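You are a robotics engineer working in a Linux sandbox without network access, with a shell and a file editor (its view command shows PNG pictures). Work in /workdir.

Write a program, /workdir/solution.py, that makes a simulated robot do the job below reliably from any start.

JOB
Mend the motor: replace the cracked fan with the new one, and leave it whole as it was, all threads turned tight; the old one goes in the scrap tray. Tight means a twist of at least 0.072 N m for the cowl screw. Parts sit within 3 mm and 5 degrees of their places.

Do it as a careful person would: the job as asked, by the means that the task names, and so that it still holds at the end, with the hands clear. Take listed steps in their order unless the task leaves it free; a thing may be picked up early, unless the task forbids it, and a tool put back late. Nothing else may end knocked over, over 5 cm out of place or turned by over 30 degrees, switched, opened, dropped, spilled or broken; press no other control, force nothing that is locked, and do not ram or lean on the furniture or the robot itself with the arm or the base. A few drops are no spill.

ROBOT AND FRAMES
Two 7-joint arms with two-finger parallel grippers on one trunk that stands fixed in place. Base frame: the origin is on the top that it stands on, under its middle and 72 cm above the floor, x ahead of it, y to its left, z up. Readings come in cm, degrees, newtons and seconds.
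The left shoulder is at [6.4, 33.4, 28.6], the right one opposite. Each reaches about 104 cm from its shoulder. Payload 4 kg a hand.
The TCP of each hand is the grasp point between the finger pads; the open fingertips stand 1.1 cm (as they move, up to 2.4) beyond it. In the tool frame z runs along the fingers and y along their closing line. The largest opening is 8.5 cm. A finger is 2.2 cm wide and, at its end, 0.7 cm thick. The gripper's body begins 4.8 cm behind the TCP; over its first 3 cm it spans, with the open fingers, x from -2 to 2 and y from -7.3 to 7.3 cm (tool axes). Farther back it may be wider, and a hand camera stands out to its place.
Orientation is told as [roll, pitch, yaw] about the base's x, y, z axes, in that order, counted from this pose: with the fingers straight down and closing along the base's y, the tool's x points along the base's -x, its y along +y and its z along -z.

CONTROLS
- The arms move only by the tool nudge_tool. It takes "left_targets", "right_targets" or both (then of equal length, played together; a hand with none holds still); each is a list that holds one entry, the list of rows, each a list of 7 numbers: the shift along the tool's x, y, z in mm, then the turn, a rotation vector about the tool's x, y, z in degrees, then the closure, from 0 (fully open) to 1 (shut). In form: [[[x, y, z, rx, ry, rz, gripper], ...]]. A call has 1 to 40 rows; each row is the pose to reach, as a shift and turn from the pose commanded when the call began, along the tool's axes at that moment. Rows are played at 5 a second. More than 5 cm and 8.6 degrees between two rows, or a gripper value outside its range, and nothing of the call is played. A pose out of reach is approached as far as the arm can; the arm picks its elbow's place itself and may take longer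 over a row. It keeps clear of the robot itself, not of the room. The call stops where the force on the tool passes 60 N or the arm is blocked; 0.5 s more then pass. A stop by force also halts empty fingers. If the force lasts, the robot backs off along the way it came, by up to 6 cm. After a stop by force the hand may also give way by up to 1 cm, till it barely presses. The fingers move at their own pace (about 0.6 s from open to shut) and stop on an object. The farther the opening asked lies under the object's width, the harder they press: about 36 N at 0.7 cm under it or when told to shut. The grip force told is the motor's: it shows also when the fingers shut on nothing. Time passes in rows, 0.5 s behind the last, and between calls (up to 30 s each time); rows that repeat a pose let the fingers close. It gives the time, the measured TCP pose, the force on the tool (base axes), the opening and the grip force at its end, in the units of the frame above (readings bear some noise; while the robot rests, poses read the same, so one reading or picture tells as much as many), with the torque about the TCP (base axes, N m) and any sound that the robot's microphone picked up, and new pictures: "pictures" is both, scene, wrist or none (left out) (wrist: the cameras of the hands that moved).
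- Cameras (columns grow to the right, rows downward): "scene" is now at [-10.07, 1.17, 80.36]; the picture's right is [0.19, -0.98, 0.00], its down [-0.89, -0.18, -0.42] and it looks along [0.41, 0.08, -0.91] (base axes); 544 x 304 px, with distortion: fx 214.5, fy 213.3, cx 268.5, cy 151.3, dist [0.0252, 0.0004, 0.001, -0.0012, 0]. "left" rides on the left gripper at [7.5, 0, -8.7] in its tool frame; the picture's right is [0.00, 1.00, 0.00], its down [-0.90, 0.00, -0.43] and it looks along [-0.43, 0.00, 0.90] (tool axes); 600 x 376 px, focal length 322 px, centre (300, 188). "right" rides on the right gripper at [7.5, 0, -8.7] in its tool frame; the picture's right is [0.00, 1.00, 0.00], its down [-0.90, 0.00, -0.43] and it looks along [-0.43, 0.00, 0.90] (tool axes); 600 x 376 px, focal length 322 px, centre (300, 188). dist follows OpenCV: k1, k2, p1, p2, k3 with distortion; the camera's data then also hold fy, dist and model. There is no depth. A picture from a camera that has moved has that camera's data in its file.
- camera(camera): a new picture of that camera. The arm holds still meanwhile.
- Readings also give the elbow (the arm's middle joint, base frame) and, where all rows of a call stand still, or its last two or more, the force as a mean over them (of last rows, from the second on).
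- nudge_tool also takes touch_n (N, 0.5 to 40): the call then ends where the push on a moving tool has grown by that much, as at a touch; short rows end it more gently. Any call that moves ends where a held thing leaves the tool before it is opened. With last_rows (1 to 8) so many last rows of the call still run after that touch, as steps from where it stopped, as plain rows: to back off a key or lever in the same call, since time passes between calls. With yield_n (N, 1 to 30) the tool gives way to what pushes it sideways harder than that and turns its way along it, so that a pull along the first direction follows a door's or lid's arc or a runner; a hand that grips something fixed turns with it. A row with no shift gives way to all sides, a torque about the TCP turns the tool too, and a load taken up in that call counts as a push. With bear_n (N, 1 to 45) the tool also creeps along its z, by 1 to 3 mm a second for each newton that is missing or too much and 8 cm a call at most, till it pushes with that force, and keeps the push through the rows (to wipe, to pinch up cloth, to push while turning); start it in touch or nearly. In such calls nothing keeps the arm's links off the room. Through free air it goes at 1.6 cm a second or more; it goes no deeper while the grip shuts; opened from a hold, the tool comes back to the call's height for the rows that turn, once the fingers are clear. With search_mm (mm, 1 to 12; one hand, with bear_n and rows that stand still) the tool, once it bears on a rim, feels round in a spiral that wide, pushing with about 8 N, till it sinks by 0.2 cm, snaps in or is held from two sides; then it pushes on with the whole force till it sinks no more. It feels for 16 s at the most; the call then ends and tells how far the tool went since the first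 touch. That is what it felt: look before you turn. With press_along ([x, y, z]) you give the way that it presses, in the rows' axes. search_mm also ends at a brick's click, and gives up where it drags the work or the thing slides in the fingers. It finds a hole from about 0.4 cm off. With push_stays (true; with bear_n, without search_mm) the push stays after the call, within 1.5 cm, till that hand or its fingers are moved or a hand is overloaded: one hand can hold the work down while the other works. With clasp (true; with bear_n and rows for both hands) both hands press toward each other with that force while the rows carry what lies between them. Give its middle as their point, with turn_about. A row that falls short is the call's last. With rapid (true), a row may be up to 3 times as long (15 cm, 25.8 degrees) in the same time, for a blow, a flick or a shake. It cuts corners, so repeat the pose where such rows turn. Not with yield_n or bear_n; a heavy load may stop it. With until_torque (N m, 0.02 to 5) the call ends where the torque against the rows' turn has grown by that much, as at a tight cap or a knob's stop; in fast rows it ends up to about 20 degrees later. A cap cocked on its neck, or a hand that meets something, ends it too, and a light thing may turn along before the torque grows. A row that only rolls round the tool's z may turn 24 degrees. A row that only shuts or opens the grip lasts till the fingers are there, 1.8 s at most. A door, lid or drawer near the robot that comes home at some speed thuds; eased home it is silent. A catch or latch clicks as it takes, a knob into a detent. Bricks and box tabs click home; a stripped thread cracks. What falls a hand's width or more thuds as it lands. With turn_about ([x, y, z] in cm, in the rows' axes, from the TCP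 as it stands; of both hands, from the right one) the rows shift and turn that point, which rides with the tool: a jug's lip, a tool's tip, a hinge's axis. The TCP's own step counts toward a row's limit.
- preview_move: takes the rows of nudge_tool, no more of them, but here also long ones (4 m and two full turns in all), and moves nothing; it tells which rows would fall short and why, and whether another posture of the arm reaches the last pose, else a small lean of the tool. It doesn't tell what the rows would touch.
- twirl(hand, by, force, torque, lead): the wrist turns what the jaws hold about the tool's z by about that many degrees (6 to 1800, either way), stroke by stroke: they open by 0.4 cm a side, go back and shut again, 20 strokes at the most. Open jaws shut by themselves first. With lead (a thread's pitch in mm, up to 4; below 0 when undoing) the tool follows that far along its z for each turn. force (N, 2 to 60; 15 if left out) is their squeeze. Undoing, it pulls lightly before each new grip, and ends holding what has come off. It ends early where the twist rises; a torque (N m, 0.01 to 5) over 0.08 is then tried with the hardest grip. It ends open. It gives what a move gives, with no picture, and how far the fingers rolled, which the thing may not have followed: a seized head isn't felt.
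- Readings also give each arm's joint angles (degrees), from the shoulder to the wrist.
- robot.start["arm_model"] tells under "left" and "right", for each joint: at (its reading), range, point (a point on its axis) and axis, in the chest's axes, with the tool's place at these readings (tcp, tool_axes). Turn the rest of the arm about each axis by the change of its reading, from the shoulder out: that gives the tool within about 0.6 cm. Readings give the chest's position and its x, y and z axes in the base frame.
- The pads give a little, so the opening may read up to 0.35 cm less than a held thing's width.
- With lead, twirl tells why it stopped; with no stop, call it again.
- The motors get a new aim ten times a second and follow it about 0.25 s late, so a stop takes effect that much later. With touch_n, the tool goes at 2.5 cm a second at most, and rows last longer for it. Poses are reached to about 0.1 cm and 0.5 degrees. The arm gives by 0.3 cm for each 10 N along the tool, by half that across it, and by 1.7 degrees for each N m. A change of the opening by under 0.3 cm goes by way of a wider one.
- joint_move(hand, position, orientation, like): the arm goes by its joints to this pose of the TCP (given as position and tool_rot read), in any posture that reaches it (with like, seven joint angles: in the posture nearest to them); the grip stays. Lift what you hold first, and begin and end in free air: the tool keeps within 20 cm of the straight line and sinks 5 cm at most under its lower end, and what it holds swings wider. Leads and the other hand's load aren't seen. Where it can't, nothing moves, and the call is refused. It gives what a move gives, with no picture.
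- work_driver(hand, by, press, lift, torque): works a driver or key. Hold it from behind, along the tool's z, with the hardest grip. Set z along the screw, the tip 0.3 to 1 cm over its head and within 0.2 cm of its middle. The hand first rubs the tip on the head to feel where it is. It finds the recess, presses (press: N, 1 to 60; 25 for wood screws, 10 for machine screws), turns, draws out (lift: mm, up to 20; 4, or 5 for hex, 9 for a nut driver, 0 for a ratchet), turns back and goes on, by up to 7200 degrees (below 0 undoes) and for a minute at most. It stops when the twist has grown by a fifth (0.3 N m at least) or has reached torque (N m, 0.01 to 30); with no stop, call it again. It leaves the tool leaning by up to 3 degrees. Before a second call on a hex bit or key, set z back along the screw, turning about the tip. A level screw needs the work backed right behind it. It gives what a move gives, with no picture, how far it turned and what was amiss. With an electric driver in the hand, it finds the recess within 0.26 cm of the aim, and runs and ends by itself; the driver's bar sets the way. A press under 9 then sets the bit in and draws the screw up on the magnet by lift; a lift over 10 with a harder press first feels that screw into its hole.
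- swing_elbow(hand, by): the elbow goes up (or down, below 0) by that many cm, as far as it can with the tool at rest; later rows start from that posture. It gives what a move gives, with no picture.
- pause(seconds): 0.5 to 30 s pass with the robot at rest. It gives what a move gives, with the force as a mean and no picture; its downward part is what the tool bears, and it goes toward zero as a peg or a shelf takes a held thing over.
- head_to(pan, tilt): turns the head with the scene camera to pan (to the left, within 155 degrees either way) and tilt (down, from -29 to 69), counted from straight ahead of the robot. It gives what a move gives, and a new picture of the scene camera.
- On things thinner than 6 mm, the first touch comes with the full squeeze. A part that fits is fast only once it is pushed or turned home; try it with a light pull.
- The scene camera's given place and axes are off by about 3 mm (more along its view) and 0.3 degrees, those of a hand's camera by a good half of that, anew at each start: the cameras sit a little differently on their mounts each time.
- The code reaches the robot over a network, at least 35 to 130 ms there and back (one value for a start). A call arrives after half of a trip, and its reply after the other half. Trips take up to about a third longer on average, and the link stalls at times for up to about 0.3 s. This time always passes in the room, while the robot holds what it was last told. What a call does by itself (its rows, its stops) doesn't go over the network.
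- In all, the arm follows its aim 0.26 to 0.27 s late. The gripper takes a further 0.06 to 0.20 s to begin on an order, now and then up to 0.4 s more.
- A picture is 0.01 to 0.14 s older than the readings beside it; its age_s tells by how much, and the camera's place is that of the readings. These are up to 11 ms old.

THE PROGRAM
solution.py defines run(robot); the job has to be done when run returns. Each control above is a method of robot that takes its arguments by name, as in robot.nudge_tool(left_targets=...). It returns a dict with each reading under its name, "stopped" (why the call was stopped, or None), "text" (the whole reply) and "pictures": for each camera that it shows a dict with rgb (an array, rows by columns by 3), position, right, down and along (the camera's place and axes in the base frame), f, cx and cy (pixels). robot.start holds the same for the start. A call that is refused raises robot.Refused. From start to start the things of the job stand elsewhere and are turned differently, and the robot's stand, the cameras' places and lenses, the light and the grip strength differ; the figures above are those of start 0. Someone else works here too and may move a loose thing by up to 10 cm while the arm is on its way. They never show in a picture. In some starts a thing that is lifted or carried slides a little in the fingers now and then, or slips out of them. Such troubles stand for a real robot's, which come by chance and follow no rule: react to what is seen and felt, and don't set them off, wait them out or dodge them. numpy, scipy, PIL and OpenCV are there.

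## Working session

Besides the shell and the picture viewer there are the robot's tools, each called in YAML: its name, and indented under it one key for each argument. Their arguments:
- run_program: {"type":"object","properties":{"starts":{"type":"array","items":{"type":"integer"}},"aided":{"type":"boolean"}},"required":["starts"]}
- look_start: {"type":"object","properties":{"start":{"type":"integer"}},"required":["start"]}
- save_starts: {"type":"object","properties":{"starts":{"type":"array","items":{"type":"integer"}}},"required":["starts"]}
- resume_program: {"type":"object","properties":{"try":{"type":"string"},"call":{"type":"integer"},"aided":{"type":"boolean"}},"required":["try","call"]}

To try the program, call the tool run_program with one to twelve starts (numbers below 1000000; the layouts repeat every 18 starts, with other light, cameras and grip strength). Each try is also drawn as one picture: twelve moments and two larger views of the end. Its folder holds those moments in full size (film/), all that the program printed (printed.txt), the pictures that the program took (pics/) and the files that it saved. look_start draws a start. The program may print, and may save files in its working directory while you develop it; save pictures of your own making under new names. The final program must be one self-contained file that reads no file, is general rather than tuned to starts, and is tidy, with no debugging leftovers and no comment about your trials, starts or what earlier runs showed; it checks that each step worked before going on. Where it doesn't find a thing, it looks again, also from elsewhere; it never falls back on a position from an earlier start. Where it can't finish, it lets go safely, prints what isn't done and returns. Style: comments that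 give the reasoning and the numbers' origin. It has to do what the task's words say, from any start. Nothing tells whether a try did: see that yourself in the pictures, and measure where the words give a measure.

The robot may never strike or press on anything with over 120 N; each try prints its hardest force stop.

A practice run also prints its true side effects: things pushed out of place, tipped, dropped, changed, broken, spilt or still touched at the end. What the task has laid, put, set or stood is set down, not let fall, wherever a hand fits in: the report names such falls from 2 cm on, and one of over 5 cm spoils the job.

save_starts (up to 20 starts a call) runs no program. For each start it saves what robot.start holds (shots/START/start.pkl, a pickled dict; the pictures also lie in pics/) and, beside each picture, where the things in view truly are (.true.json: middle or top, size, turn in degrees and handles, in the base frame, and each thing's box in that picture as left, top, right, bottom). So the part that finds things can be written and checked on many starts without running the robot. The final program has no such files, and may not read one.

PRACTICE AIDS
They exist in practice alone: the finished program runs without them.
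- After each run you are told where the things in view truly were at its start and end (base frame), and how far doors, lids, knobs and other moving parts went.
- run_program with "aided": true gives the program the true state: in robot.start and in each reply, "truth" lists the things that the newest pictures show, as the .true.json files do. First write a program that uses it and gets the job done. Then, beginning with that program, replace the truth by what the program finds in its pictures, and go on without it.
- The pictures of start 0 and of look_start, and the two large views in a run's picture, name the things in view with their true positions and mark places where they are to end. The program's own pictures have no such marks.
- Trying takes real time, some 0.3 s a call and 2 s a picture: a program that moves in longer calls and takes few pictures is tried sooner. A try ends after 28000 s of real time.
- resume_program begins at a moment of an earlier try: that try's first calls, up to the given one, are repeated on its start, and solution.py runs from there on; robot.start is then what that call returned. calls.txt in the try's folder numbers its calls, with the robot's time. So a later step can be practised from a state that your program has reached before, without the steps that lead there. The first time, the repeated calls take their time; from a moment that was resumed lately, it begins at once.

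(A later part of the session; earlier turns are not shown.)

run_program:
  starts: [224,225,226,227,228,229,230,234,235,236,238,241]
  aided: true

```text
start 224: the program ran to its end; ended at 807 s after 246 calls; force stops 0; side effects: ret fan on the floor; picture: runs/052_start224/film.png
truly, at the start (base frame, cm): new fan middle [34.0, -2.7, 1.1], turned -106.0 degrees; fan cowl middle [44.5, 19.1, 14.7], turned 45.0 degrees; cowl screw middle [40.4, 15.0, 12.5], turned 45.0 degrees; cowl screw middle [48.6, 23.2, 12.5], turned 45.0 degrees; cracked fan middle [44.5, 19.1, 14.0], turned 45.0 degrees; scrap tray top [21.0, 23.5, 0.4], turned -60.0 degrees; electric cross screwdriver middle [58.6, 43.2, 15.9], turned 45.0 degrees; way bar (green end pushed in: it drives in; red: o middle [58.3, 43.5, 10.8], slid to -0.5 (shut -0.5, open 0.5); leaflet middle [22.0, 57.2, 13.3], turned 46.0 degrees; scrap tray middle [21.0, 23.5, 2.0], turned 30.0 degrees
truly, at the end (base frame, cm): fan cowl middle [58.5, 43.0, 21.9], turned 105.0 degrees; cowl screw middle [60.0, 37.5, 19.6], turned 37.0 degrees; cracked fan middle [21.9, 23.2, 1.5], turned 75.0 degrees; scrap tray top [21.0, 23.5, 0.4], turned -60.0 degrees; electric cross screwdriver middle [58.5, 43.0, 15.9], turned 45.0 degrees; way bar (green end pushed in: it drives in; red: o middle [58.2, 43.4, 10.9], slid to -0.5 (shut -0.5, open 0.5)
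truly, parts that move: way bar (green end pushed in: it drives in; red: o slides from -5 (shut) to 5 (open) mm: -5 at the start, -5 to -5 on the way, -5 at the end; electric cross screwdriver shaft turns from 0 (shut) to 360 (open) degrees: -0 at the start, -0 to 8686.7 on the way, 8686.7 at the end
DROP new fan from [37.6  4.7 16.8] rel motor [-15.1  -5.4  16.8]
The new fan slipped out of the fingers; picking it up again.
  TRUE ([37.4, 4.6, 1.1], 0) | est [37.3  4.6  1.3] 1 []
DROP new fan from [44.7 19.  19.7] rel motor [ 0.1 -0.3 19.7]
The new fan slipped out of the fingers; picking it up again.
  TRUE ([68.5, -22.5, -70.9], 0) | est [44.7 19.   1.1] 0 []
Stopped: the new fan is nowhere to be seen right side up. Not done: fit the new fan; put the cowl back; tighten the cowl screws and put the driver back

start 225: the program ran to its end; ended at 413 s after 193 calls; force stops 0; side effects: none; picture: runs/052_start225/film.png
truly, at the start (base frame, cm): new fan middle [33.2, 59.3, 1.1], turned 84.0 degrees; fan cowl middle [26.2, 44.5, 14.7], turned -135.0 degrees; cracked fan middle [26.2, 44.5, 14.0], turned -135.0 degrees; scrap tray top [52.7, 35.4, 0.4], turned 134.0 degrees; leaflet middle [34.4, 3.1, 13.3], turned -149.0 degrees; electric cross screwdriver middle [12.1, 20.4, 15.9], turned -135.0 degrees; scrap tray middle [52.7, 35.4, 2.0], turned -136.0 degrees
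truly, at the end (base frame, cm): new fan middle [26.1, 44.5, 14.0], turned 45.0 degrees; fan cowl middle [26.1, 44.6, 14.7], turned -135.0 degrees; cowl screw middle [30.3, 48.6, 12.5], turned 19.0 degrees; cracked fan middle [52.4, 35.4, 1.5], turned -159.0 degrees; scrap tray top [52.7, 35.4, 0.4], turned 134.0 degrees; leaflet middle [34.4, 3.1, 13.3], turned -149.0 degrees; electric cross screwdriver middle [12.0, 20.7, 15.9], turned -135.0 degrees; way bar (green end pushed in: it drives in; red: o middle [12.4, 20.3, 10.9], slid to -0.5 (shut -0.5, open 0.5); scrap tray middle [52.7, 35.4, 2.0], turned -136.0 degrees
truly, parts that move: electric cross screwdriver shaft turns from 0 (shut) to 360 (open) degrees: -0 at the start, -0 to 8726.3 on the way, 3989.5 at the end; way bar (green end pushed in: it drives in; red: o slides from -5 (shut) to 5 (open) mm: -5 at the start, -5 to 5 on the way, -5 at the end
The motor is mended, and the cracked fan is in the scrap tray.

start 226: the program ran to its end; ended at 995 s after 280 calls; force stops 0; side effects: ret fan old was dropped, not set down; picture: runs/052_start226/film.png
truly, at the start (base frame, cm): new fan middle [35.7, -12.7, 1.1], turned 56.0 degrees; fan cowl middle [19.8, 5.7, 14.7], turned 135.0 degrees; cracked fan middle [19.8, 5.7, 14.0], turned 135.0 degrees; scrap tray top [28.6, -27.7, 0.4], turned 41.0 degrees; scrap tray middle [28.6, -27.7, 2.0], turned 131.0 degrees
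truly, at the end (base frame, cm): new fan middle [35.7, -12.7, 1.1], turned 56.0 degrees; fan cowl middle [-4.3, 20.2, 21.9], turned 135.0 degrees; cracked fan middle [27.3, -9.3, 1.1], turned -48.0 degrees; scrap tray top [28.6, -27.7, 0.4], turned 41.0 degrees; scrap tray middle [28.6, -27.7, 2.0], turned 131.0 degrees; yellow cowls bin middle [31.1, -70.7, 4.5], turned 137.0 degrees
truly, parts that move: electric cross screwdriver shaft turns from 0 (shut) to 360 (open) degrees: -0 at the start, -0 to 8603.6 on the way, 8603.5 at the end; way bar (green end pushed in: it drives in; red: o slides from -5 (shut) to 5 (open) mm: -5 at the start, -5 to -5 on the way, -5 at the end
DROP cracked fan from [23.4 -7.3 19. ] rel motor [-11.7   6.6  19. ]
The cracked fan slipped out of the fingers; picking it up again.
  TRUE ([27.3, -9.3, 1.1], 180) | est [27.3 -9.2  3.2] 3 []
Trying again, as the cracked fan is nowhere to be seen right side up.
Stopped: the cracked fan is nowhere to be seen right side up. Not done: put the cracked fan in the scrap tray; fit the new fan; put the cowl back; tighten the cowl screws and put the driver back

start 227: the program ran to its end; ended at 601 s after 219 calls; force stops 0; side effects: none; picture: runs/052_start227/film.png
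truly, at the start (base frame, cm): new fan middle [28.8, -1.8, 1.1], turned -170.0 degrees; fan cowl middle [16.3, 9.2, 14.7], turned 135.0 degrees; cracked fan middle [16.3, 9.2, 14.0], turned 135.0 degrees; scrap tray top [18.8, -20.3, 0.4], turned 64.0 degrees; scrap tray middle [18.8, -20.3, 2.0], turned 154.0 degrees
truly, at the end (base frame, cm): new fan middle [23.8, 5.2, 2.1], turned -59.0 degrees; fan cowl middle [-7.7, 23.8, 21.9], turned -60.0 degrees; cracked fan middle [18.5, -19.4, 1.5], turned 120.0 degrees; scrap tray top [18.8, -20.3, 0.4], turned 64.0 degrees; yellow cowls bin middle [27.6, -67.2, 4.5], turned 137.0 degrees
truly, parts that move: way bar (green end pushed in: it drives in; red: o slides from -5 (shut) to 5 (open) mm: -5 at the start, -5 to -5 on the way, -5 at the end; electric cross screwdriver shaft turns from 0 (shut) to 360 (open) degrees: -0 at the start, -0 to 8637.3 on the way, 8637.3 at the end
DROP cracked fan from [ 18.5 -19.5   5.9] rel motor [-21.9  18.7   5.9]
The cracked fan slipped out of the fingers; picking it up again.
  TRUE ([18.3, -18.3, 1.5], 0) | est [ 18.3 -18.3   1.8] 1 []
DROP new fan from [22.3  3.7 19.5] rel motor [-8.2 -0.4 19.5]
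The new fan slipped out of the fingers; picking it up again.
  TRUE ([23.8, 5.2, 2.1], 177) | est [22.3  3.7  1.1] 0 []
Stopped: the new fan is nowhere to be seen right side up. Not done: fit the new fan; put the cowl back; tighten the cowl screws and put the driver back

start 228: the program ran to its end; ended at 568 s after 281 calls; force stops 0; side effects: none; picture: runs/052_start228/film.png
truly, at the start (base frame, cm): new fan middle [24.0, -4.7, 1.1], turned 85.0 degrees; fan cowl middle [16.3, 9.2, 14.7], turned 135.0 degrees; cracked fan middle [16.3, 9.2, 14.0], turned 135.0 degrees; scrap tray top [33.1, -20.5, 0.4], turned 22.0 degrees; scrap tray middle [33.1, -20.5, 2.0], turned 112.0 degrees
truly, at the end (base frame, cm): new fan middle [16.3, 9.1, 14.0], turned 135.0 degrees; fan cowl middle [16.2, 9.2, 14.7], turned 135.0 degrees; cowl screw middle [20.4, 5.1, 12.5], turned 15.0 degrees; cracked fan middle [33.1, -20.5, 1.5], turned 135.0 degrees; scrap tray top [33.1, -20.5, 0.4], turned 22.0 degrees; electric cross screwdriver middle [-7.8, 23.1, 15.9], turned 135.0 degrees; yellow cowls bin middle [27.6, -67.2, 4.5], turned 137.0 degrees; scrap tray middle [33.1, -20.5, 2.0], turned 112.0 degrees
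truly, parts that move: way bar (green end pushed in: it drives in; red: o slides from -5 (shut) to 5 (open) mm: -5 at the start, -5 to 5 on the way, -5 at the end; electric cross screwdriver shaft turns from 0 (shut) to 360 (open) degrees: -0 at the start, -0 to 8717.1 on the way, 3962.4 at the end
DROP cracked fan from [16.3  9.  14.1] rel motor [-0.1  0.1 14.1]
The cracked fan slipped out of the fingers; picking it up again.
  TRUE ([16.3, 9.2, 14.0], 0) | est [16.3  9.2 14.1] 0 []
DROP cracked fan from [ 33.3 -20.4   6. ] rel motor [-32.9   9.    6. ]
The cracked fan slipped out of the fingers; picking it up again.
  TRUE ([33.0, -19.9, 1.5], 0) | est [ 33.  -19.9   1.5] 1 []
DROP new fan from [23.4 -3.4 17.6] rel motor [-13.9   3.9  17.6]
The new fan slipped out of the fingers; picking it up again.
  TRUE ([24.2, -4.8, 1.1], 0) | est [24.3 -4.8  1.2] 0 []
The motor is mended, and the cracked fan is in the scrap tray.

start 229: the program ran to its end; ended at 555 s after 166 calls; force stops 0; side effects: ret fan old was dropped, not set down; picture: runs/052_start229/film.png
truly, at the start (base frame, cm): new fan middle [40.3, -8.1, 1.1], turned -81.0 degrees; fan cowl middle [23.3, 2.1, 14.7], turned 135.0 degrees; cowl screw middle [27.4, -2.0, 12.5], turned 135.0 degrees; cracked fan middle [23.3, 2.1, 14.0], turned 135.0 degrees; scrap tray top [21.3, -21.1, 0.4], turned 79.0 degrees; scrap tray middle [21.3, -21.1, 2.0], turned 169.0 degrees
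truly, at the end (base frame, cm): new fan middle [40.3, -8.1, 1.1], turned -81.0 degrees; fan cowl middle [-0.8, 16.5, 21.9], turned 120.0 degrees; cracked fan middle [24.7, -10.2, 1.1], turned -125.0 degrees; scrap tray top [21.3, -21.1, 0.4], turned 79.0 degrees; leaflet middle [-20.9, -11.7, 13.3], turned 143.0 degrees; electric cross screwdriver middle [-0.9, 16.3, 15.9], turned 135.0 degrees; scrap tray middle [21.3, -21.1, 2.0], turned 169.0 degrees
truly, parts that move: way bar (green end pushed in: it drives in; red: o slides from -5 (shut) to 5 (open) mm: -5 at the start, -5 to -5 on the way, -5 at the end; electric cross screwdriver shaft turns from 0 (shut) to 360 (open) degrees: -0 at the start, -0 to 8466.3 on the way, 8466.3 at the end
DROP cracked fan from [ 22.3 -13.4  14.8] rel motor [-10.1  11.7  14.8]
The cracked fan slipped out of the fingers; picking it up again.
  TRUE ([24.7, -10.2, 1.1], 180) | est [ 22.3 -13.4   1.1] 0 []
Stopped: the cracked fan is nowhere to be seen right side up. Not done: put the cracked fan in the scrap tray; fit the new fan; put the cowl back; tighten the cowl screws and put the driver back

start 230: the program ran to its end; ended at 1022 s after 356 calls; force stops 0; side effects: none; picture: runs/052_start230/film.png
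truly, at the start (base frame, cm): new fan middle [45.3, 63.2, 1.1], turned 22.0 degrees; fan cowl middle [26.2, 44.5, 14.7], turned -135.0 degrees; cracked fan middle [26.2, 44.5, 14.0], turned -135.0 degrees; scrap tray top [59.8, 38.1, 0.4], turned 130.0 degrees; leaflet middle [36.2, 15.2, 13.3], turned -127.0 degrees; electric cross screwdriver middle [12.1, 20.4, 15.9], turned -135.0 degrees; scrap tray middle [59.8, 38.1, 2.0], turned -140.0 degrees
truly, at the end (base frame, cm): new fan middle [39.5, 42.0, 1.1], turned 106.0 degrees; fan cowl middle [11.7, 20.4, 21.9], turned 165.0 degrees; cracked fan middle [59.1, 38.2, 1.5], turned -149.0 degrees; leaflet middle [36.2, 15.2, 13.3], turned -127.0 degrees; electric cross screwdriver middle [11.8, 20.3, 15.9], turned -135.0 degrees; way bar (green end pushed in: it drives in; red: o middle [12.3, 20.0, 10.9], slid to -0.5 (shut -0.5, open 0.5); electric cross screwdriver shaft middle [12.0, 20.5, 5.5], turned to 17434.2 degrees (shut 0.0, open 360.0)
truly, parts that move: electric cross screwdriver shaft turns from 0 (shut) to 360 (open) degrees: -0 at the start, -0 to 17434.2 on the way, 17434.2 at the end; way bar (green end pushed in: it drives in; red: o slides from -5 (shut) to 5 (open) mm: -5 at the start, -5 to -5 on the way, -5 at the end
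The cowl slipped out of the fingers; picking it up again.
  TRUE ([26.2, 44.6, 14.7], 0) | est [26.2 44.6 14.7] 1 [([30.3, 48.6, 13.0], 0), ([22.1, 40.4, 13.0], 0)]
The cowl slipped out of the fingers; picking it up again.
  TRUE ([26.2, 44.3, 14.9], 2) | est [26.2 44.3 15. ] 1 [([34.6, 44.4, 1.7], 180), ([22.1, 40.4, 13.0], 0)]
DROP cracked fan from [26.2 44.5 14.4] rel motor [ 0.  -0.  14.4]
The cracked fan slipped out of the fingers; picking it up again.
  TRUE ([26.1, 44.5, 14.0], 0) | est [26.1 44.5 14.1] 0 []
DROP cracked fan from [26.2 44.5 15. ] rel motor [ 0.1 -0.  15. ]
The cracked fan slipped out of the fingers; picking it up again.
  TRUE ([26.2, 44.5, 14.0], 0) | est [26.2 44.5 14.1] 1 []
DROP new fan from [26.2 44.5 19.6] rel motor [ 0.  -0.  19.6]
The new fan slipped out of the fingers; picking it up again.
  TRUE ([39.5, 42.0, 1.1], 180) | est [26.2 44.5  1.1] 0 []
Stopped: the new fan is nowhere to be seen right side up. Not done: fit the new fan; put the cowl back; tighten the cowl screws and put the driver back

start 234: the program ran to its end; ended at 804 s after 391 calls; force stops 0; side effects: none; picture: runs/052_start234/film.png
truly, at the start (base frame, cm): new fan middle [25.9, 0.1, 1.1], turned -24.0 degrees; fan cowl middle [37.5, 12.0, 14.7], turned 45.0 degrees; cowl screw middle [33.4, 7.9, 12.5], turned 45.0 degrees; cowl screw middle [41.6, 16.1, 12.5], turned 45.0 degrees; cracked fan middle [37.5, 12.0, 14.0], turned 45.0 degrees; scrap tray top [10.1, 13.0, 0.4], turned -26.0 degrees; electric cross screwdriver middle [51.5, 36.1, 15.9], turned 45.0 degrees; way bar (green end pushed in: it drives in; red: o middle [51.2, 36.5, 10.8], slid to -0.5 (shut -0.5, open 0.5); leaflet middle [34.5, 47.5, 13.3], turned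 34.0 degrees; electric cross screwdriver shaft middle [51.6, 36.1, 5.5], turned to -0.0 degrees (shut 0.0, open 360.0)
truly, at the end (base frame, cm): new fan middle [37.5, 12.1, 14.0], turned 45.0 degrees; fan cowl middle [37.5, 12.0, 14.7], turned 44.0 degrees; cowl screw middle [33.4, 7.9, 12.5], turned -51.0 degrees; cowl screw middle [41.6, 16.1, 12.5], turned -158.0 degrees; cracked fan middle [10.7, 12.7, 1.5], turned -94.0 degrees; scrap tray top [10.0, 13.0, 0.4], turned -25.0 degrees; electric cross screwdriver middle [51.4, 36.2, 15.9], turned 45.0 degrees; electric cross screwdriver shaft middle [51.6, 36.1, 5.5], turned to 3782.7 degrees (shut 0.0, open 360.0); scrap tray middle [10.0, 13.0, 2.0], turned 65.0 degrees; leaflet middle [34.5, 47.5, 13.3], turned 34.0 degrees
truly, parts that move: way bar (green end pushed in: it drives in; red: o slides from -5 (shut) to 5 (open) mm: -5 at the start, -5 to 5 on the way, -5 at the end; electric cross screwdriver shaft turns from 0 (shut) to 360 (open) degrees: -0 at the start, -0 to 8631.4 on the way, 3782.7 at the end
DROP cracked fan from [24.5 12.6 19.5] rel motor [-8.8  9.6 19.5]
The cracked fan slipped out of the fingers; picking it up again.
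  TRUE ([26.0, 18.2, 1.1], 0) | est [26.1 18.1  1.2] 1 []
DROP cracked fan from [19.5 16.  17.5] rel motor [-9.9 15.6 17.5]
The cracked fan slipped out of the fingers; picking it up again.
  TRUE ([21.6, 16.6, 3.5], 51) | est [21.6 16.5  4.3] 51 []
The cracked fan slipped out of the fingers; picking it up again.
  TRUE ([22.2, 15.7, 3.1], 39) | est [22.2 15.7  3.2] 39 []
DROP new fan from [30.7  4.9 19.6] rel motor [-9.8 -0.2 19.6]
The new fan slipped out of the fingers; picking it up again.
  TRUE ([28.8, 2.8, 1.1], 0) | est [28.8  2.7  1.2] 1 []
DROP new fan from [28.8  2.7  8.7] rel motor [-12.8  -0.4   8.7]
The new fan slipped out of the fingers; picking it up again.
  TRUE ([28.8, 2.8, 1.1], 0) | est [28.8  2.7  1.3] 0 []
The new fan slipped out of the fingers; picking it up again.
  TRUE ([28.6, 2.7, 1.1], 0) | est [28.6  2.6  1.3] 1 []
The motor is mended, and the cracked fan is in the scrap tray.

start 235: the program ran to its end; ended at 610 s after 299 calls; force stops 0; side effects: none; picture: runs/052_start235/film.png
truly, at the start (base frame, cm): new fan middle [40.1, 57.3, 1.1], turned 104.0 degrees; fan cowl middle [26.2, 44.5, 14.7], turned -135.0 degrees; cowl screw middle [30.3, 48.6, 12.5], turned -135.0 degrees; cracked fan middle [26.2, 44.5, 14.0], turned -135.0 degrees; scrap tray top [60.6, 42.3, 0.4], turned 131.0 degrees; leaflet middle [43.3, 2.2, 13.3], turned -146.0 degrees; electric cross screwdriver middle [12.1, 20.4, 15.9], turned -135.0 degrees; scrap tray middle [60.6, 42.3, 2.0], turned -139.0 degrees
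truly, at the end (base frame, cm): new fan middle [26.2, 44.5, 14.0], turned -135.0 degrees; fan cowl middle [26.1, 44.6, 14.7], turned -135.0 degrees; cowl screw middle [30.3, 48.6, 12.5], turned -81.0 degrees; cracked fan middle [60.3, 42.2, 1.5], turned -149.0 degrees; scrap tray top [60.6, 42.3, 0.4], turned 131.0 degrees; leaflet middle [43.3, 2.2, 13.3], turned -146.0 degrees; electric cross screwdriver middle [11.9, 20.3, 15.9], turned -135.0 degrees; way bar (green end pushed in: it drives in; red: o middle [12.3, 20.0, 10.8], slid to -0.5 (shut -0.5, open 0.5); scrap tray middle [60.6, 42.3, 2.0], turned -139.0 degrees
truly, parts that move: way bar (green end pushed in: it drives in; red: o slides from -5 (shut) to 5 (open) mm: -5 at the start, -5 to 5 on the way, -5 at the end; electric cross screwdriver shaft turns from 0 (shut) to 360 (open) degrees: -0 at the start, -0 to 8909.5 on the way, 3991.3 at the end
DROP new fan from [33.9 51.6 19.6] rel motor [10.4 -0.4 19.6]
The new fan slipped out of the fingers; picking it up again.
  TRUE ([35.8, 53.0, 1.1], 0) | est [35.9 53.   1.2] 1 []
DROP new fan from [30.1 48.  19.7] rel motor [ 5.2 -0.3 19.7]
The new fan slipped out of the fingers; picking it up again.
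  TRUE ([39.8, 61.0, 1.1], 0) | est [39.9 61.   1.3] 1 []
The motor is mended, and the cracked fan is in the scrap tray.

start 236: the program ran to its end; ended at 368 s after 137 calls; force stops 0; side effects: ret fan old was dropped, not set down; picture: runs/052_start236/film.png
truly, at the start (base frame, cm): new fan middle [29.5, 10.0, 1.1], turned 110.0 degrees; fan cowl middle [44.5, 19.1, 14.7], turned 45.0 degrees; cowl screw middle [40.4, 15.0, 12.5], turned 45.0 degrees; cowl screw middle [48.6, 23.2, 12.5], turned 45.0 degrees; cracked fan middle [44.5, 19.1, 14.0], turned 45.0 degrees; scrap tray top [11.9, 12.6, 0.4], turned -40.0 degrees; electric cross screwdriver middle [58.6, 43.2, 15.9], turned 45.0 degrees; way bar (green end pushed in: it drives in; red: o middle [58.3, 43.6, 10.8], slid to -0.5 (shut -0.5, open 0.5); leaflet middle [30.4, 51.1, 13.3], turned 22.0 degrees
truly, at the end (base frame, cm): new fan middle [29.5, 10.0, 1.1], turned 110.0 degrees; fan cowl middle [58.3, 43.4, 21.9], turned 105.0 degrees; cracked fan middle [26.4, 18.2, 1.1], turned 69.0 degrees; scrap tray top [11.9, 12.6, 0.4], turned -40.0 degrees; leaflet middle [30.4, 51.1, 13.3], turned 22.0 degrees; electric cross screwdriver middle [58.4, 43.3, 15.9], turned 45.0 degrees; scrap tray middle [11.9, 12.6, 2.0], turned 50.0 degrees
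truly, parts that move: way bar (green end pushed in: it drives in; red: o slides from -5 (shut) to 5 (open) mm: -5 at the start, -5 to -5 on the way, -5 at the end; electric cross screwdriver shaft turns from 0 (shut) to 360 (open) degrees: -0 at the start, -0 to 8706.7 on the way, 8706.6 at the end
DROP cracked fan from [34.5 17.1 19.4] rel motor [-8.5  5.7 19.4]
The cracked fan slipped out of the fingers; picking it up again.
  TRUE ([26.4, 18.2, 1.1], 180) | est [34.5 17.1  1.1] 0 []
Stopped: the left arm was stopped (stopped in row 12 (left hand): the arm was blocked (upper arm on something outside); the commanded pose is now the measured one). Not done: put the cracked fan in th

start 238: the program ran to its end; ended at 481 s after 172 calls; force stops 0; side effects: ret fan old was dropped, not set down; picture: runs/052_start238/film.png
truly, at the start (base frame, cm): new fan middle [42.3, -13.2, 1.1], turned 28.0 degrees; fan cowl middle [23.3, 2.1, 14.7], turned 135.0 degrees; cowl screw middle [27.4, -2.0, 12.5], turned 135.0 degrees; cracked fan middle [23.3, 2.1, 14.0], turned 135.0 degrees; scrap tray top [16.4, -22.9, 0.4], turned 48.0 degrees; electric cross screwdriver middle [-0.8, 16.2, 15.9], turned 135.0 degrees
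truly, at the end (base frame, cm): new fan middle [42.3, -13.2, 1.1], turned 28.0 degrees; fan cowl middle [-0.7, 16.6, 21.9], turned 120.0 degrees; cracked fan middle [21.3, -8.4, 1.1], turned -15.0 degrees; scrap tray top [16.4, -22.9, 0.4], turned 48.0 degrees
truly, parts that move: way bar (green end pushed in: it drives in; red: o slides from -5 (shut) to 5 (open) mm: -5 at the start, -5 to -5 on the way, -5 at the end; electric cross screwdriver shaft turns from 0 (shut) to 360 (open) degrees: -0 at the start, -0 to 8368.2 on the way, 8368.2 at the end
DROP cracked fan from [22.2 -2.3 19.6] rel motor [-2.4  3.9 19.6]
The cracked fan slipped out of the fingers; picking it up again.
  TRUE ([21.3, -8.4, 1.1], 180) | est [22.2 -2.3  1.1] 0 []
Stopped: the cracked fan is nowhere to be seen right side up. Not done: put the cracked fan in the scrap tray; fit the new fan; put the cowl back; tighten the cowl screws and put the driver back

start 241: the program ran to its end; ended at 503 s after 260 calls; force stops 0; side effects: none; picture: runs/052_start241/film.png
truly, at the start (base frame, cm): new fan middle [25.0, -5.3, 1.1], turned 29.0 degrees; fan cowl middle [37.5, 12.0, 14.7], turned 45.0 degrees; cowl screw middle [33.4, 7.9, 12.5], turned 45.0 degrees; cracked fan middle [37.5, 12.0, 14.0], turned 45.0 degrees; scrap tray top [17.9, 21.4, 0.4], turned -71.0 degrees; electric cross screwdriver middle [51.5, 36.2, 15.9], turned 45.0 degrees; way bar (green end pushed in: it drives in; red: o middle [51.2, 36.5, 10.8], slid to -0.5 (shut -0.5, open 0.5); leaflet middle [36.1, 53.7, 13.3], turned 49.0 degrees; scrap tray middle [17.9, 21.4, 2.0], turned 19.0 degrees
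truly, at the end (base frame, cm): new fan middle [37.4, 12.0, 14.0], turned 45.0 degrees; fan cowl middle [37.5, 12.0, 14.7], turned 45.0 degrees; cowl screw middle [33.4, 7.9, 12.5], turned 46.0 degrees; cowl screw middle [41.6, 16.1, 12.5], turned 142.0 degrees; cracked fan middle [18.3, 21.1, 1.5], turned 75.0 degrees; scrap tray top [17.9, 21.4, 0.4], turned -71.0 degrees; electric cross screwdriver middle [51.5, 36.3, 15.9], turned 45.0 degrees; scrap tray middle [17.9, 21.4, 2.0], turned 19.0 degrees; electric cross screwdriver shaft middle [51.6, 36.1, 5.5], turned to 3815.6 degrees (shut 0.0, open 360.0)
truly, parts that move: way bar (green end pushed in: it drives in; red: o slides from -5 (shut) to 5 (open) mm: -5 at the start, -5 to 5 on the way, -5 at the end; electric cross screwdriver shaft turns from 0 (shut) to 360 (open) degrees: -0 at the start, -0 to 8606.6 on the way, 3815.6 at the end
DROP cracked fan from [26.6 17.4 19.7] rel motor [-3.9 11.5 19.7]
The cracked fan slipped out of the fingers; picking it up again.
  TRUE ([16.7, 3.8, 1.1], 0) | est [16.6  3.5  0.5] 1 []
The motor is mended, and the cracked fan is in the scrap tray.
```

```bash
cd /workdir; grep -n "remove_cowl" -A62 runs/052_start230/log.txt | cut -c1-200 | head -90; tail -32 runs/052_start236/log.txt | cut -c1-200 | head -12; grep -n "DROP" -A16 runs/052_start236/log.txt | cut -c1-200
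```

```text
44:== remove_cowl
45: 17 153s l approach<grip<take<remove_cowl [26.  44.4 23.4] q [ 40 -15  58 128  15  61  55]
46-    on_motor cowl: [ 0.01 -0.05 12.46] h-0.0 l[-0.86 -0.05] #0.77
47-    shut 2.80
48-    stop: stopped in row 7 (left hand): the held thing left the tool; the commanded pose is now the  [26.17 44.51 20.42] [ 0.4 -1.1  0.3]
49-The cowl slipped out of the fingers; picking it up again.
50- 18 170s l look_down<locate<after_slip<after_slip [26.2 44.6 28. ] q [ 18 -12  39 120   8  70 -12]
51- 19 174s l look_down<locate<after_slip<after_slip [26.2 44.5 28. ] q [  3 -10  27 120   5  69 -88]
52- 20 180s l look_down<locate<after_slip<after_slip [26.2 44.4 28.1] q [ 42 -20  53 120  16  73  55]
53-    fallen cowl near [26.2 44.5]: [26.19 44.53 12.4 ] h44.9 l[-0.58 -0.12] #0.70 (87.0s)
54-  TRUE ([26.2, 44.6, 14.7], 0) | est [26.2 44.6 14.7] 1 [([30.3, 48.6, 13.0], 0), ([22.1, 40.4, 13.0], 0)]
55: 21 211s l approach<grip<take<remove_cowl [26.1 44.6 23.4] q [ 42 -16  60 128  15  61  54]
56-    shut 2.80
57-    stop: stopped in row 5 (left hand): the force on the tool changed by as much as was asked; the c [26.19 44.62 18.92] [0.6 0.1 0. ]
58: 22 227s l approach<grip<take<take_driver<loosen_screws<remove_cowl [12.  20.  27.8] q [ 13 -26 -29 127 -12  77 -81]
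59-    find driver near [11.9 20.5]: [11.94 20.43  0.74] h45.3 l[ 1.26 -0.12] #0.72,1.00 (4.0s)
60-    shut 4.29
61: 23 243s l check_grip<take<take_driver<loosen_screws<remove_cowl [11.9 19.7 29.4] q [ 13 -27 -28 124 -12  81 -81]
62-    held driver: [ 0.06 -0.04 -0.06] h-0.2 l[ 0.15 -0.17] #0.95
63-    stand [-27.02  -6.98   0.8 ] h-0.0 l[0. 0.]
64-    way (np.False_, np.int64(-1))
65: 24 250s l check_grip<bring<onto_screw<undo<loosen_screws<remove_cowl [30.2 48.6 35.6] q [  0  -4  31 101   2  83 -15]
66-    held driver: [-0.01 -0.03  0.04] h-0.1 l[-0.04  0.01] #0.95
67-    bear 6.0 x5 tip [ 5.67 -0.08 13.6 ]
68-    bear 12.0 x3 tip [ 5.91 -0.01 13.54]
69-    bear 12.0 x30 tip [ 6.3  -0.21 13.47]
70: 25 272s l check_grip<bring<onto_screw<undo<loosen_screws<remove_cowl [30.2 48.6 35.4] q [  0  -4  30 102   2  83 -15]
71-    held driver: [-0.59  0.19  0.12] h-0.4 l[0.52 1.78] #0.95
72-    bear 6.0 x5 tip [ 5.71 -0.05 13.49]
73-    bear 12.0 x3 tip [ 5.8  -0.23 13.56]
74-    bear 12.0 x30 tip [ 6.11 -0.31 13.55]
75: 26 293s l check_grip<bring<onto_screw<undo<loosen_screws<remove_cowl [22.  40.4 35.3] q [  7 -23  19 114   7  86  -5]
76-    held driver: [-0.37  0.18  0.08] h-0.4 l[0.57 1.72] #0.95
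77-    bear 6.0 x5 tip [-5.89  0.03 13.54]
78-    bear 12.0 x3 tip [-5.69 -0.11 13.62]
79-    bear 12.0 x30 tip [-5.6  -0.22 13.48]
80: 27 312s l check_grip<bring<onto_screw<undo<loosen_screws<remove_cowl [21.8 40.4 35.2] q [  6 -24  18 115   7  85  -5]
81-    held driver: [ 0.01  0.01 -0.  ] h-0.5 l[0.07 0.05] #0.96
82-    bear 6.0 x5 tip [-5.79 -0.01 13.59]
83-    bear 12.0 x3 tip [-5.79 -0.01 13.59]
84-    bear 12.0 x30 tip [-5.79  0.02 13.59]
85: 28 335s l check_grip<bring<stow_driver<loosen_screws<remove_cowl [11.8 20.4 29.2] q [ -6 -36 -33 126 -16  84 -66]
86-    held driver: [-0.06  0.03 -0.04] h0.4 l[-0.01  0.09] #0.96
87-    stand [-27.    -6.96   0.8 ] h-0.0 l[0. 0.]
88-    stop: stopped in row 19 (left hand): the force on the tool changed by as much as was asked; the  [11.9  20.35 19.28] [-0.6 -0.1 -3. ]
89: 29 349s l stow_driver<loosen_screws<remove_cowl [11.9 20.4 28.2] q [ -6 -36 -34 127 -17  82 -66]
90-    find driver near [12.  20.5]: [12.01 20.34  0.8 ] h45.4 l[ 0.45 -0.86] #1.00 (3.5s)
91: 30 358s l approach<grip<take<remove_cowl [26.2 44.6 23.6] q [ 25 -10  48 127   8  60  64]
92-    on_motor cowl: [ 0.09 -0.04 12.43] h-0.1 l[-0.71  0.02] #0.75
93-    shut 2.81
94-The cowl slipped out of the fingers; picking it up again.
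95-    !! nudge_tool ['heard: thud']
96- 31 378s l look_down<locate<after_slip<after_slip [26.1 44.4 28. ] q [  8 -11  31 120   6  69  -9]
97- 32 382s l look_down<locate<after_slip<after_slip [26.1 44.4 28. ] q [ -6 -10  20 120   4  69 -85]
98- 33 389s l look_down<locate<after_slip<after_slip [26.1 44.4 28. ] q [ 26 -15  44 120  11  70  64]
99-    fallen cowl near [26.1 44.4]: [26.19 44.31 12.65] h43.0 l[ 0.97 -0.97] #0.70 (83.9s)
100-  TRUE ([26.2, 44.3, 14.9], 2) | est [26.2 44.3 15. ] 1 [([34.6, 44.4, 1.7], 180), ([22.1, 40.4, 13.0], 0)]
101: 34 420s l approach<grip<take<remove_cowl [26.1 44.2 23.7] q [ 25 -12  46 128  10  60  62]
102-    shut 2.79
103: 35 430s l check_grip<take<remove_cowl [26.  44.1 23.6] q [ 24 -12  45 128  10  59  62]
104-    held cowl: [ 0.1   0.1  -0.02] h-0.0 l[ 1.48 -1.35] #0.76,0.66
105-    screws stand None
106: 36 434s l check_grip<right_screws<remove_cowl [26.  44.1 23.6] q [ 40 -17  56 128  16  61  53]
107-    held cowl: [-0.    0.02 -0.01] h-0.1 l[ 0.52 -0.09] #0.66
108-    screws stand None
109: 37 438s l check_grip<right_screws<remove_cowl [26.  44.  23.6] q [ 51 -22  60 128  22  64  44]
110-    held cowl: [0.   0.01 0.01] h-0.0 l[ 0.19 -0.03] #0.65
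111-    screws stand None
112: 38 441s l check_grip<right_screws<remove_cowl [26.  44.  23.6] q [ 57 -26  61 128  26  66  38]
113-    held cowl: [ 0.   -0.03  0.  ] h-0.0 l[0.04 0.06] #0.64
114: 39 446s l check_grip<bring<hang_up<remove_cowl [11.7 20.4 30. ] q [ 72 -25   7 126   0  78  40]
115-    held cowl: [ 0.04 -0.01  0.04] h0.1 l[0.09 0.04] #0.65
116-    stop: stopped in row 10 (left hand): the force on the tool changed by as much as was asked; the  [11.8  20.46 25.69] [ 0.2 -0.2 -0.5]
117: 40 458s l hang_up<remove_cowl [11.8 20.4 31.8] q [ 71 -25   6 122   0  82  40]
118-    peg [11.76 20.43 19.6 ] h164.8 l[ 1.19 -0.67] #0.72
119-== scrap_old_fan
120- 41 466s l approach<grip<take<scrap_old_fan [26.1 44.4 21.5] q [ 21  -7  47 130   7  55  -6]
121-    on_motor cracked fan: [ 0.   -0.01 12.96] h-0.2 l[-0.18  0.27] #0.71
122-    shut 2.42
123-DROP cracked fan from [26.2 44.5 14.4] rel motor [ 0.  -0.  14.4]
124-The cracked fan slipped out of the fingers; picking it up again.
125- 42 478s l look_down<locate<after_slip<after_slip [26.1 44.5 28. ] q [ 23 -14  42 120  10  70 -14]
126- 43 482s l look_down<locate<after_slip<after_slip [26.3 44.5 28. ] q [  4 -10  29 120   5  69 -88]
127- 44 489s l look_down<locate<after_slip<after_slip [26.1 44.6 28. ] q [ 47 -23  55 121  19  74  51]
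128-    fallen cracked fan near [26.2 44.5]: [26.12 44.49 12.97] h45.8 l[-0.2   0.19] #0.66 (6.7s)
129-  TRUE ([26.1, 44.5, 14.0], 0) | est [26.1 44.5 14.1] 0 []
130- 45 500s l approach<grip<take<scrap_old_fan [26.1 44.5 21.7] q [ 25  -7  50 129   7  56  -7]
131-    shut 2.39
132-DROP cracked fan from [26.2 44.5 15. ] rel motor [ 0.1 -0.  15. ]
133-The cracked fan slipped out of the fingers; picking it up again.
  File "solution.py", line 1030, in locate
    pose = kind.fallen([self.look_down(hand, place, height, twist) for twist in TWISTS], place, perches)
                        ~~~~~~~~~~~~~~^^^^^^^^^^^^^^^^^^^^^^^^^^^^
  File "solution.py", line 984, in look_down
    arm.travel(pose)
    ~~~~~~~~~~^^^^^^
  File "solution.py", line 839, in travel
    self.move(*path, goal, stride=3.0 if self.load else 4.5, wary=goal.p[2] < least[-1] - 2.0)
    ~~~~~~~~~^^^^^^^^^^^^^^^^^^^^^^^^^^^^^^^^^^^^^^^^^^^^^^^^^^^^^^^^^^^^^^^^^^^^^^^^^^^^^^^^^
  File "solution.py", line 725, in move
    raise Trouble(f'the {self.name} arm was stopped ({stopped})')
<run_path>.Trouble: the left arm was stopped (stopped in row 12 (left hand): the arm was blocked (upper arm on something outside); the commanded pose is now the measured one)
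61:DROP cracked fan from [34.5 17.1 19.4] rel motor [-8.5  5.7 19.4]
62-The cracked fan slipped out of the fingers; picking it up again.
63- 23 219s l look_down<locate<after_slip<after_slip [34.7 17.1 28. ] q [ 13   6 -17 106   2  69  -2]
64- 24 223s l look_down<locate<after_slip<after_slip [34.5 17.1 31.5] q [ 17   3 -13 102   1  75 -81]
65- 25 230s l look_down<locate<after_slip<after_slip [34.5 17.1 31.4] q [ 10   4 -20 102   1  74  79]
66-    fallen cracked fan near [34.5 17.1]: None #0.42 (26.3s)
67- 26 260s l look_down<locate<after_slip<after_slip [26.1 18.1 31.4] q [ 10  -7 -23 111  -3  76   5]
68- 27 264s l look_down<locate<after_slip<after_slip [26.1 18.2 31.5] q [  1  -8 -30 111  -4  76 -73]
69- 28 270s l look_down<locate<after_slip<after_slip [26.  18.1 31.4] q [ 20  -7 -14 112  -2  75  83]
70-    fallen cracked fan near [26.  18.1]: None #0.44 (27.5s)
71- 29 302s l look_down<from_above<outlooks<guesses<locate<after_slip<afte [34.6 17.  40. ] q [ 15   2 -15  87   1  91  -1]
72- 30 305s l look_down<locate<after_slip<after_slip [42.  12.2 28. ] q [ 16  17 -18  92   6  71  -5]
73- 31 308s l look_down<locate<after_slip<after_slip [42. 12. 28.] q [ 27  16  -4  92   1  71 -81]
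74- 32 315s l look_down<locate<after_slip<after_slip [41.9 12.1 28.1] q [  5  19 -33  92  11  72  69]
75-    fallen cracked fan near [42.  12.1]: None #0.25 (68.9s)
76- 33 352s l look_down<from_above<outlooks<guesses<locate<after_slip<afte [34.5 17.1 40. ] q [ 15   2 -14  87   0  91 -80]
77- 34 355s l look_down<locate<after_slip<after_slip [19.5 39.7 31.4] q [  3 -24  16 122   7  81 -15]
```

```bash
cd /workdir; grep -n "slipped" -B6 runs/052_start234/log.txt runs/051_start218/log.txt | cut -d: -f2- | cut -c1-220 | sed 's/runs.05._start//' | grep -v "^--" | tail -70
```

```text
234/log.txt-83- 32 341s l look_down<locate<grip<take<scrap_old_fan [20.8 16.9 28. ] q [ 36 -10  -9 121  -1  69   3]
234/log.txt-84- 33 344s l look_down<locate<grip<take<scrap_old_fan [20.8 16.8 28. ] q [ 23 -11 -20 120  -4  70 -73]
234/log.txt-85- 34 351s l look_down<locate<grip<take<scrap_old_fan [20.7 16.8 28. ] q [ 48 -10   0 121   0  69  80]
 [20.63 16.59  2.92] h138.3 l[16.83 46.63] #0.64 (4.7s)
234/log.txt-87- 35 362s l approach<grip<take<scrap_old_fan [22.6 15.9 11.2] q [ 53  12   9 140  -4  29 159]
234/log.txt-88-    shut 2.38
89:The cracked fan slipped out of the fingers; picking it up again.
 [25.91  0.09  0.  ] h156.0 l[0. 0.] #0.94
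234/log.txt-120-    shut 2.37
234/log.txt-121- 47 502s l check_grip<take<fetch<fit_new_fan [26.   0.1  8.7] q [ 48  30 -15 115  12  36 -10]
 [-0.05  0.09  0.13] h-0.2 l[ 0.25 -0.2 ] #0.91
 thud']
234/log.txt-124-DROP new fan from [30.7  4.9 19.6] rel motor [-9.8 -0.2 19.6]
125:The new fan slipped out of the fingers; picking it up again.
234/log.txt-130-  TRUE ([28.8, 2.8, 1.1], 0) | est [28.8  2.7  1.2] 1 []
234/log.txt-131- 51 534s l approach<grip<take<fetch<fit_new_fan [28.9  2.7  8.8] q [ 41  30 -16 116  13  36  30]
234/log.txt-132-    shut 2.40
234/log.txt-133- 52 542s l check_grip<take<fetch<fit_new_fan [28.7  2.7  8.8] q [ 41  30 -16 116  14  36  29]
 [ 0.03 -0.   -0.02] h0.1 l[-0.44 -0.28] #0.96,0.76
234/log.txt-135-DROP new fan from [28.8  2.7  8.7] rel motor [-12.8  -0.4   8.7]
136:The new fan slipped out of the fingers; picking it up again.
234/log.txt-141-  TRUE ([28.8, 2.8, 1.1], 0) | est [28.8  2.7  1.3] 0 []
234/log.txt-142- 56 574s l approach<grip<take<fetch<fit_new_fan [28.9  2.7  8.9] q [ 43  30 -14 116  12  36  32]
234/log.txt-143-    shut 2.42
234/log.txt-144- 57 586s l check_grip<take<fetch<fit_new_fan [28.6  2.7  8.7] q [ 43  30 -14 116  12  36  31]
 [-0.02 -0.03  0.  ] h-0.0 l[-0.45 -0.04] #0.96,0.75
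 stopped in row 8 (left hand): the held thing left the tool; the commanded pose is now the  [28.65  2.81 22.26] [ 0.4  0.2 -0.1]
147:The new fan slipped out of the fingers; picking it up again.
218/log.txt-45-    shut 2.81
218/log.txt-46- 18 169s l check_grip<take<remove_cowl [44.5 19.  23.3] q [  3  20 -22  98   8  63  18]
 [-0.04  0.01  0.06] h0.3 l[0.83 0.25] #0.53,0.53 (2.4s)
218/log.txt-48-    screws stand True
 thud, thud']
218/log.txt-50-DROP cowl from [46.5 22.3 20. ] rel motor [ 3.6  0.9 20. ]
51:The cowl slipped out of the fingers; picking it up again.
 [-0.02 -0.02 13.  ] h0.0 l[-0.36 -0.22] #0.88
218/log.txt-78-    shut 2.44
218/log.txt-79- 30 281s l check_grip<take<scrap_old_fan [44.6 19.  21.4] q [  6  20 -18 101   7  60   0]
 [-0.05 -0.01  0.11] h-0.0 l[-0.5   0.58] #0.82
 thud']
218/log.txt-82-DROP cracked fan from [26.8 15.6  9.7] rel motor [-15.1  10.1   9.7]
83:The cracked fan slipped out of the fingers; picking it up again.
218/log.txt-86- 33 300s l look_down<locate<after_slip<after_slip [26.9 15.7 28.1] q [ 17  -3 -22 114  -1  68  82]
 [28.65 15.3   0.74] h23.3 l[-10.01  -1.76] #0.94 (4.4s)
218/log.txt-88-  TRUE ([28.6, 15.5, 1.7], 11) | est [28.6 15.5  1.8] 10 []
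218/log.txt-89- 34 311s l approach<grip<take<scrap_old_fan [28.7 15.8  9.4] q [ 15  18 -16 139 -10  17  28]
218/log.txt-90-    shut 2.45
 stopped in row 7 (left hand): the held thing left the tool; the commanded pose is now the  [28.45 16.32  6.36] [ 0.1 -0.4 -0.3]
92:The cracked fan slipped out of the fingers; picking it up again.
218/log.txt-97-  TRUE ([28.9, 16.0, 1.7], 10) | est [28.9 16.   1.8] 10 []
218/log.txt-98- 38 346s l approach<grip<take<scrap_old_fan [28.8 16.5  9.6] q [ 26  17  -2 140 -22  19  61]
218/log.txt-99-    shut 2.37
218/log.txt-100- 39 356s l check_grip<take<scrap_old_fan [28.6 16.8  9.3] q [ 24  17  -4 140 -22  18  62]
 [ 0.08 -0.06  0.04] h0.4 l[-0.06 -0.31] #0.95,0.83
218/log.txt-102-DROP cracked fan from [12.3 12.6  7.1] rel motor [-27.4  18.2   7.1]
103:The cracked fan slipped out of the fingers; picking it up again.
218/log.txt-105- 41 369s l look_down<locate<after_slip<after_slip [12.3 12.4 28. ] q [ 62 -11  -8 121  -2  70 -77]
218/log.txt-106- 42 377s l look_down<locate<after_slip<after_slip [12.3 12.6 28.1] q [ 91 -12  15 122   3  70 105]
 [12.97 14.58  0.55] h32.1 l[-1.17 -0.21] #0.51 (4.9s)
218/log.txt-108-  TRUE ([12.9, 14.6, 1.5], 0) | est [13.  14.6  1.6] 1 []
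218/log.txt-109- 43 389s l approach<grip<take<scrap_old_fan [12.9 14.6  9.2] q [ 81  18  14 140  -7  33  15]
218/log.txt-110-    shut 2.43
111:The cracked fan slipped out of the fingers; picking it up again.
 [29.47 10.    0.  ] h110.1 l[0. 0.] #0.96
218/log.txt-129-    shut 2.41
218/log.txt-130- 52 470s l check_grip<take<fetch<fit_new_fan [29.4 10.1  8.7] q [ 70  26  33 127 -26  34  34]
 [-0.11  0.06  0.08] h-0.0 l[ 0.17 -0.03] #0.84
 thud']
218/log.txt-133-DROP new fan from [34.7 13.2 19.6] rel motor [-11.2   2.8  19.6]
134:The new fan slipped out of the fingers; picking it up again.
```

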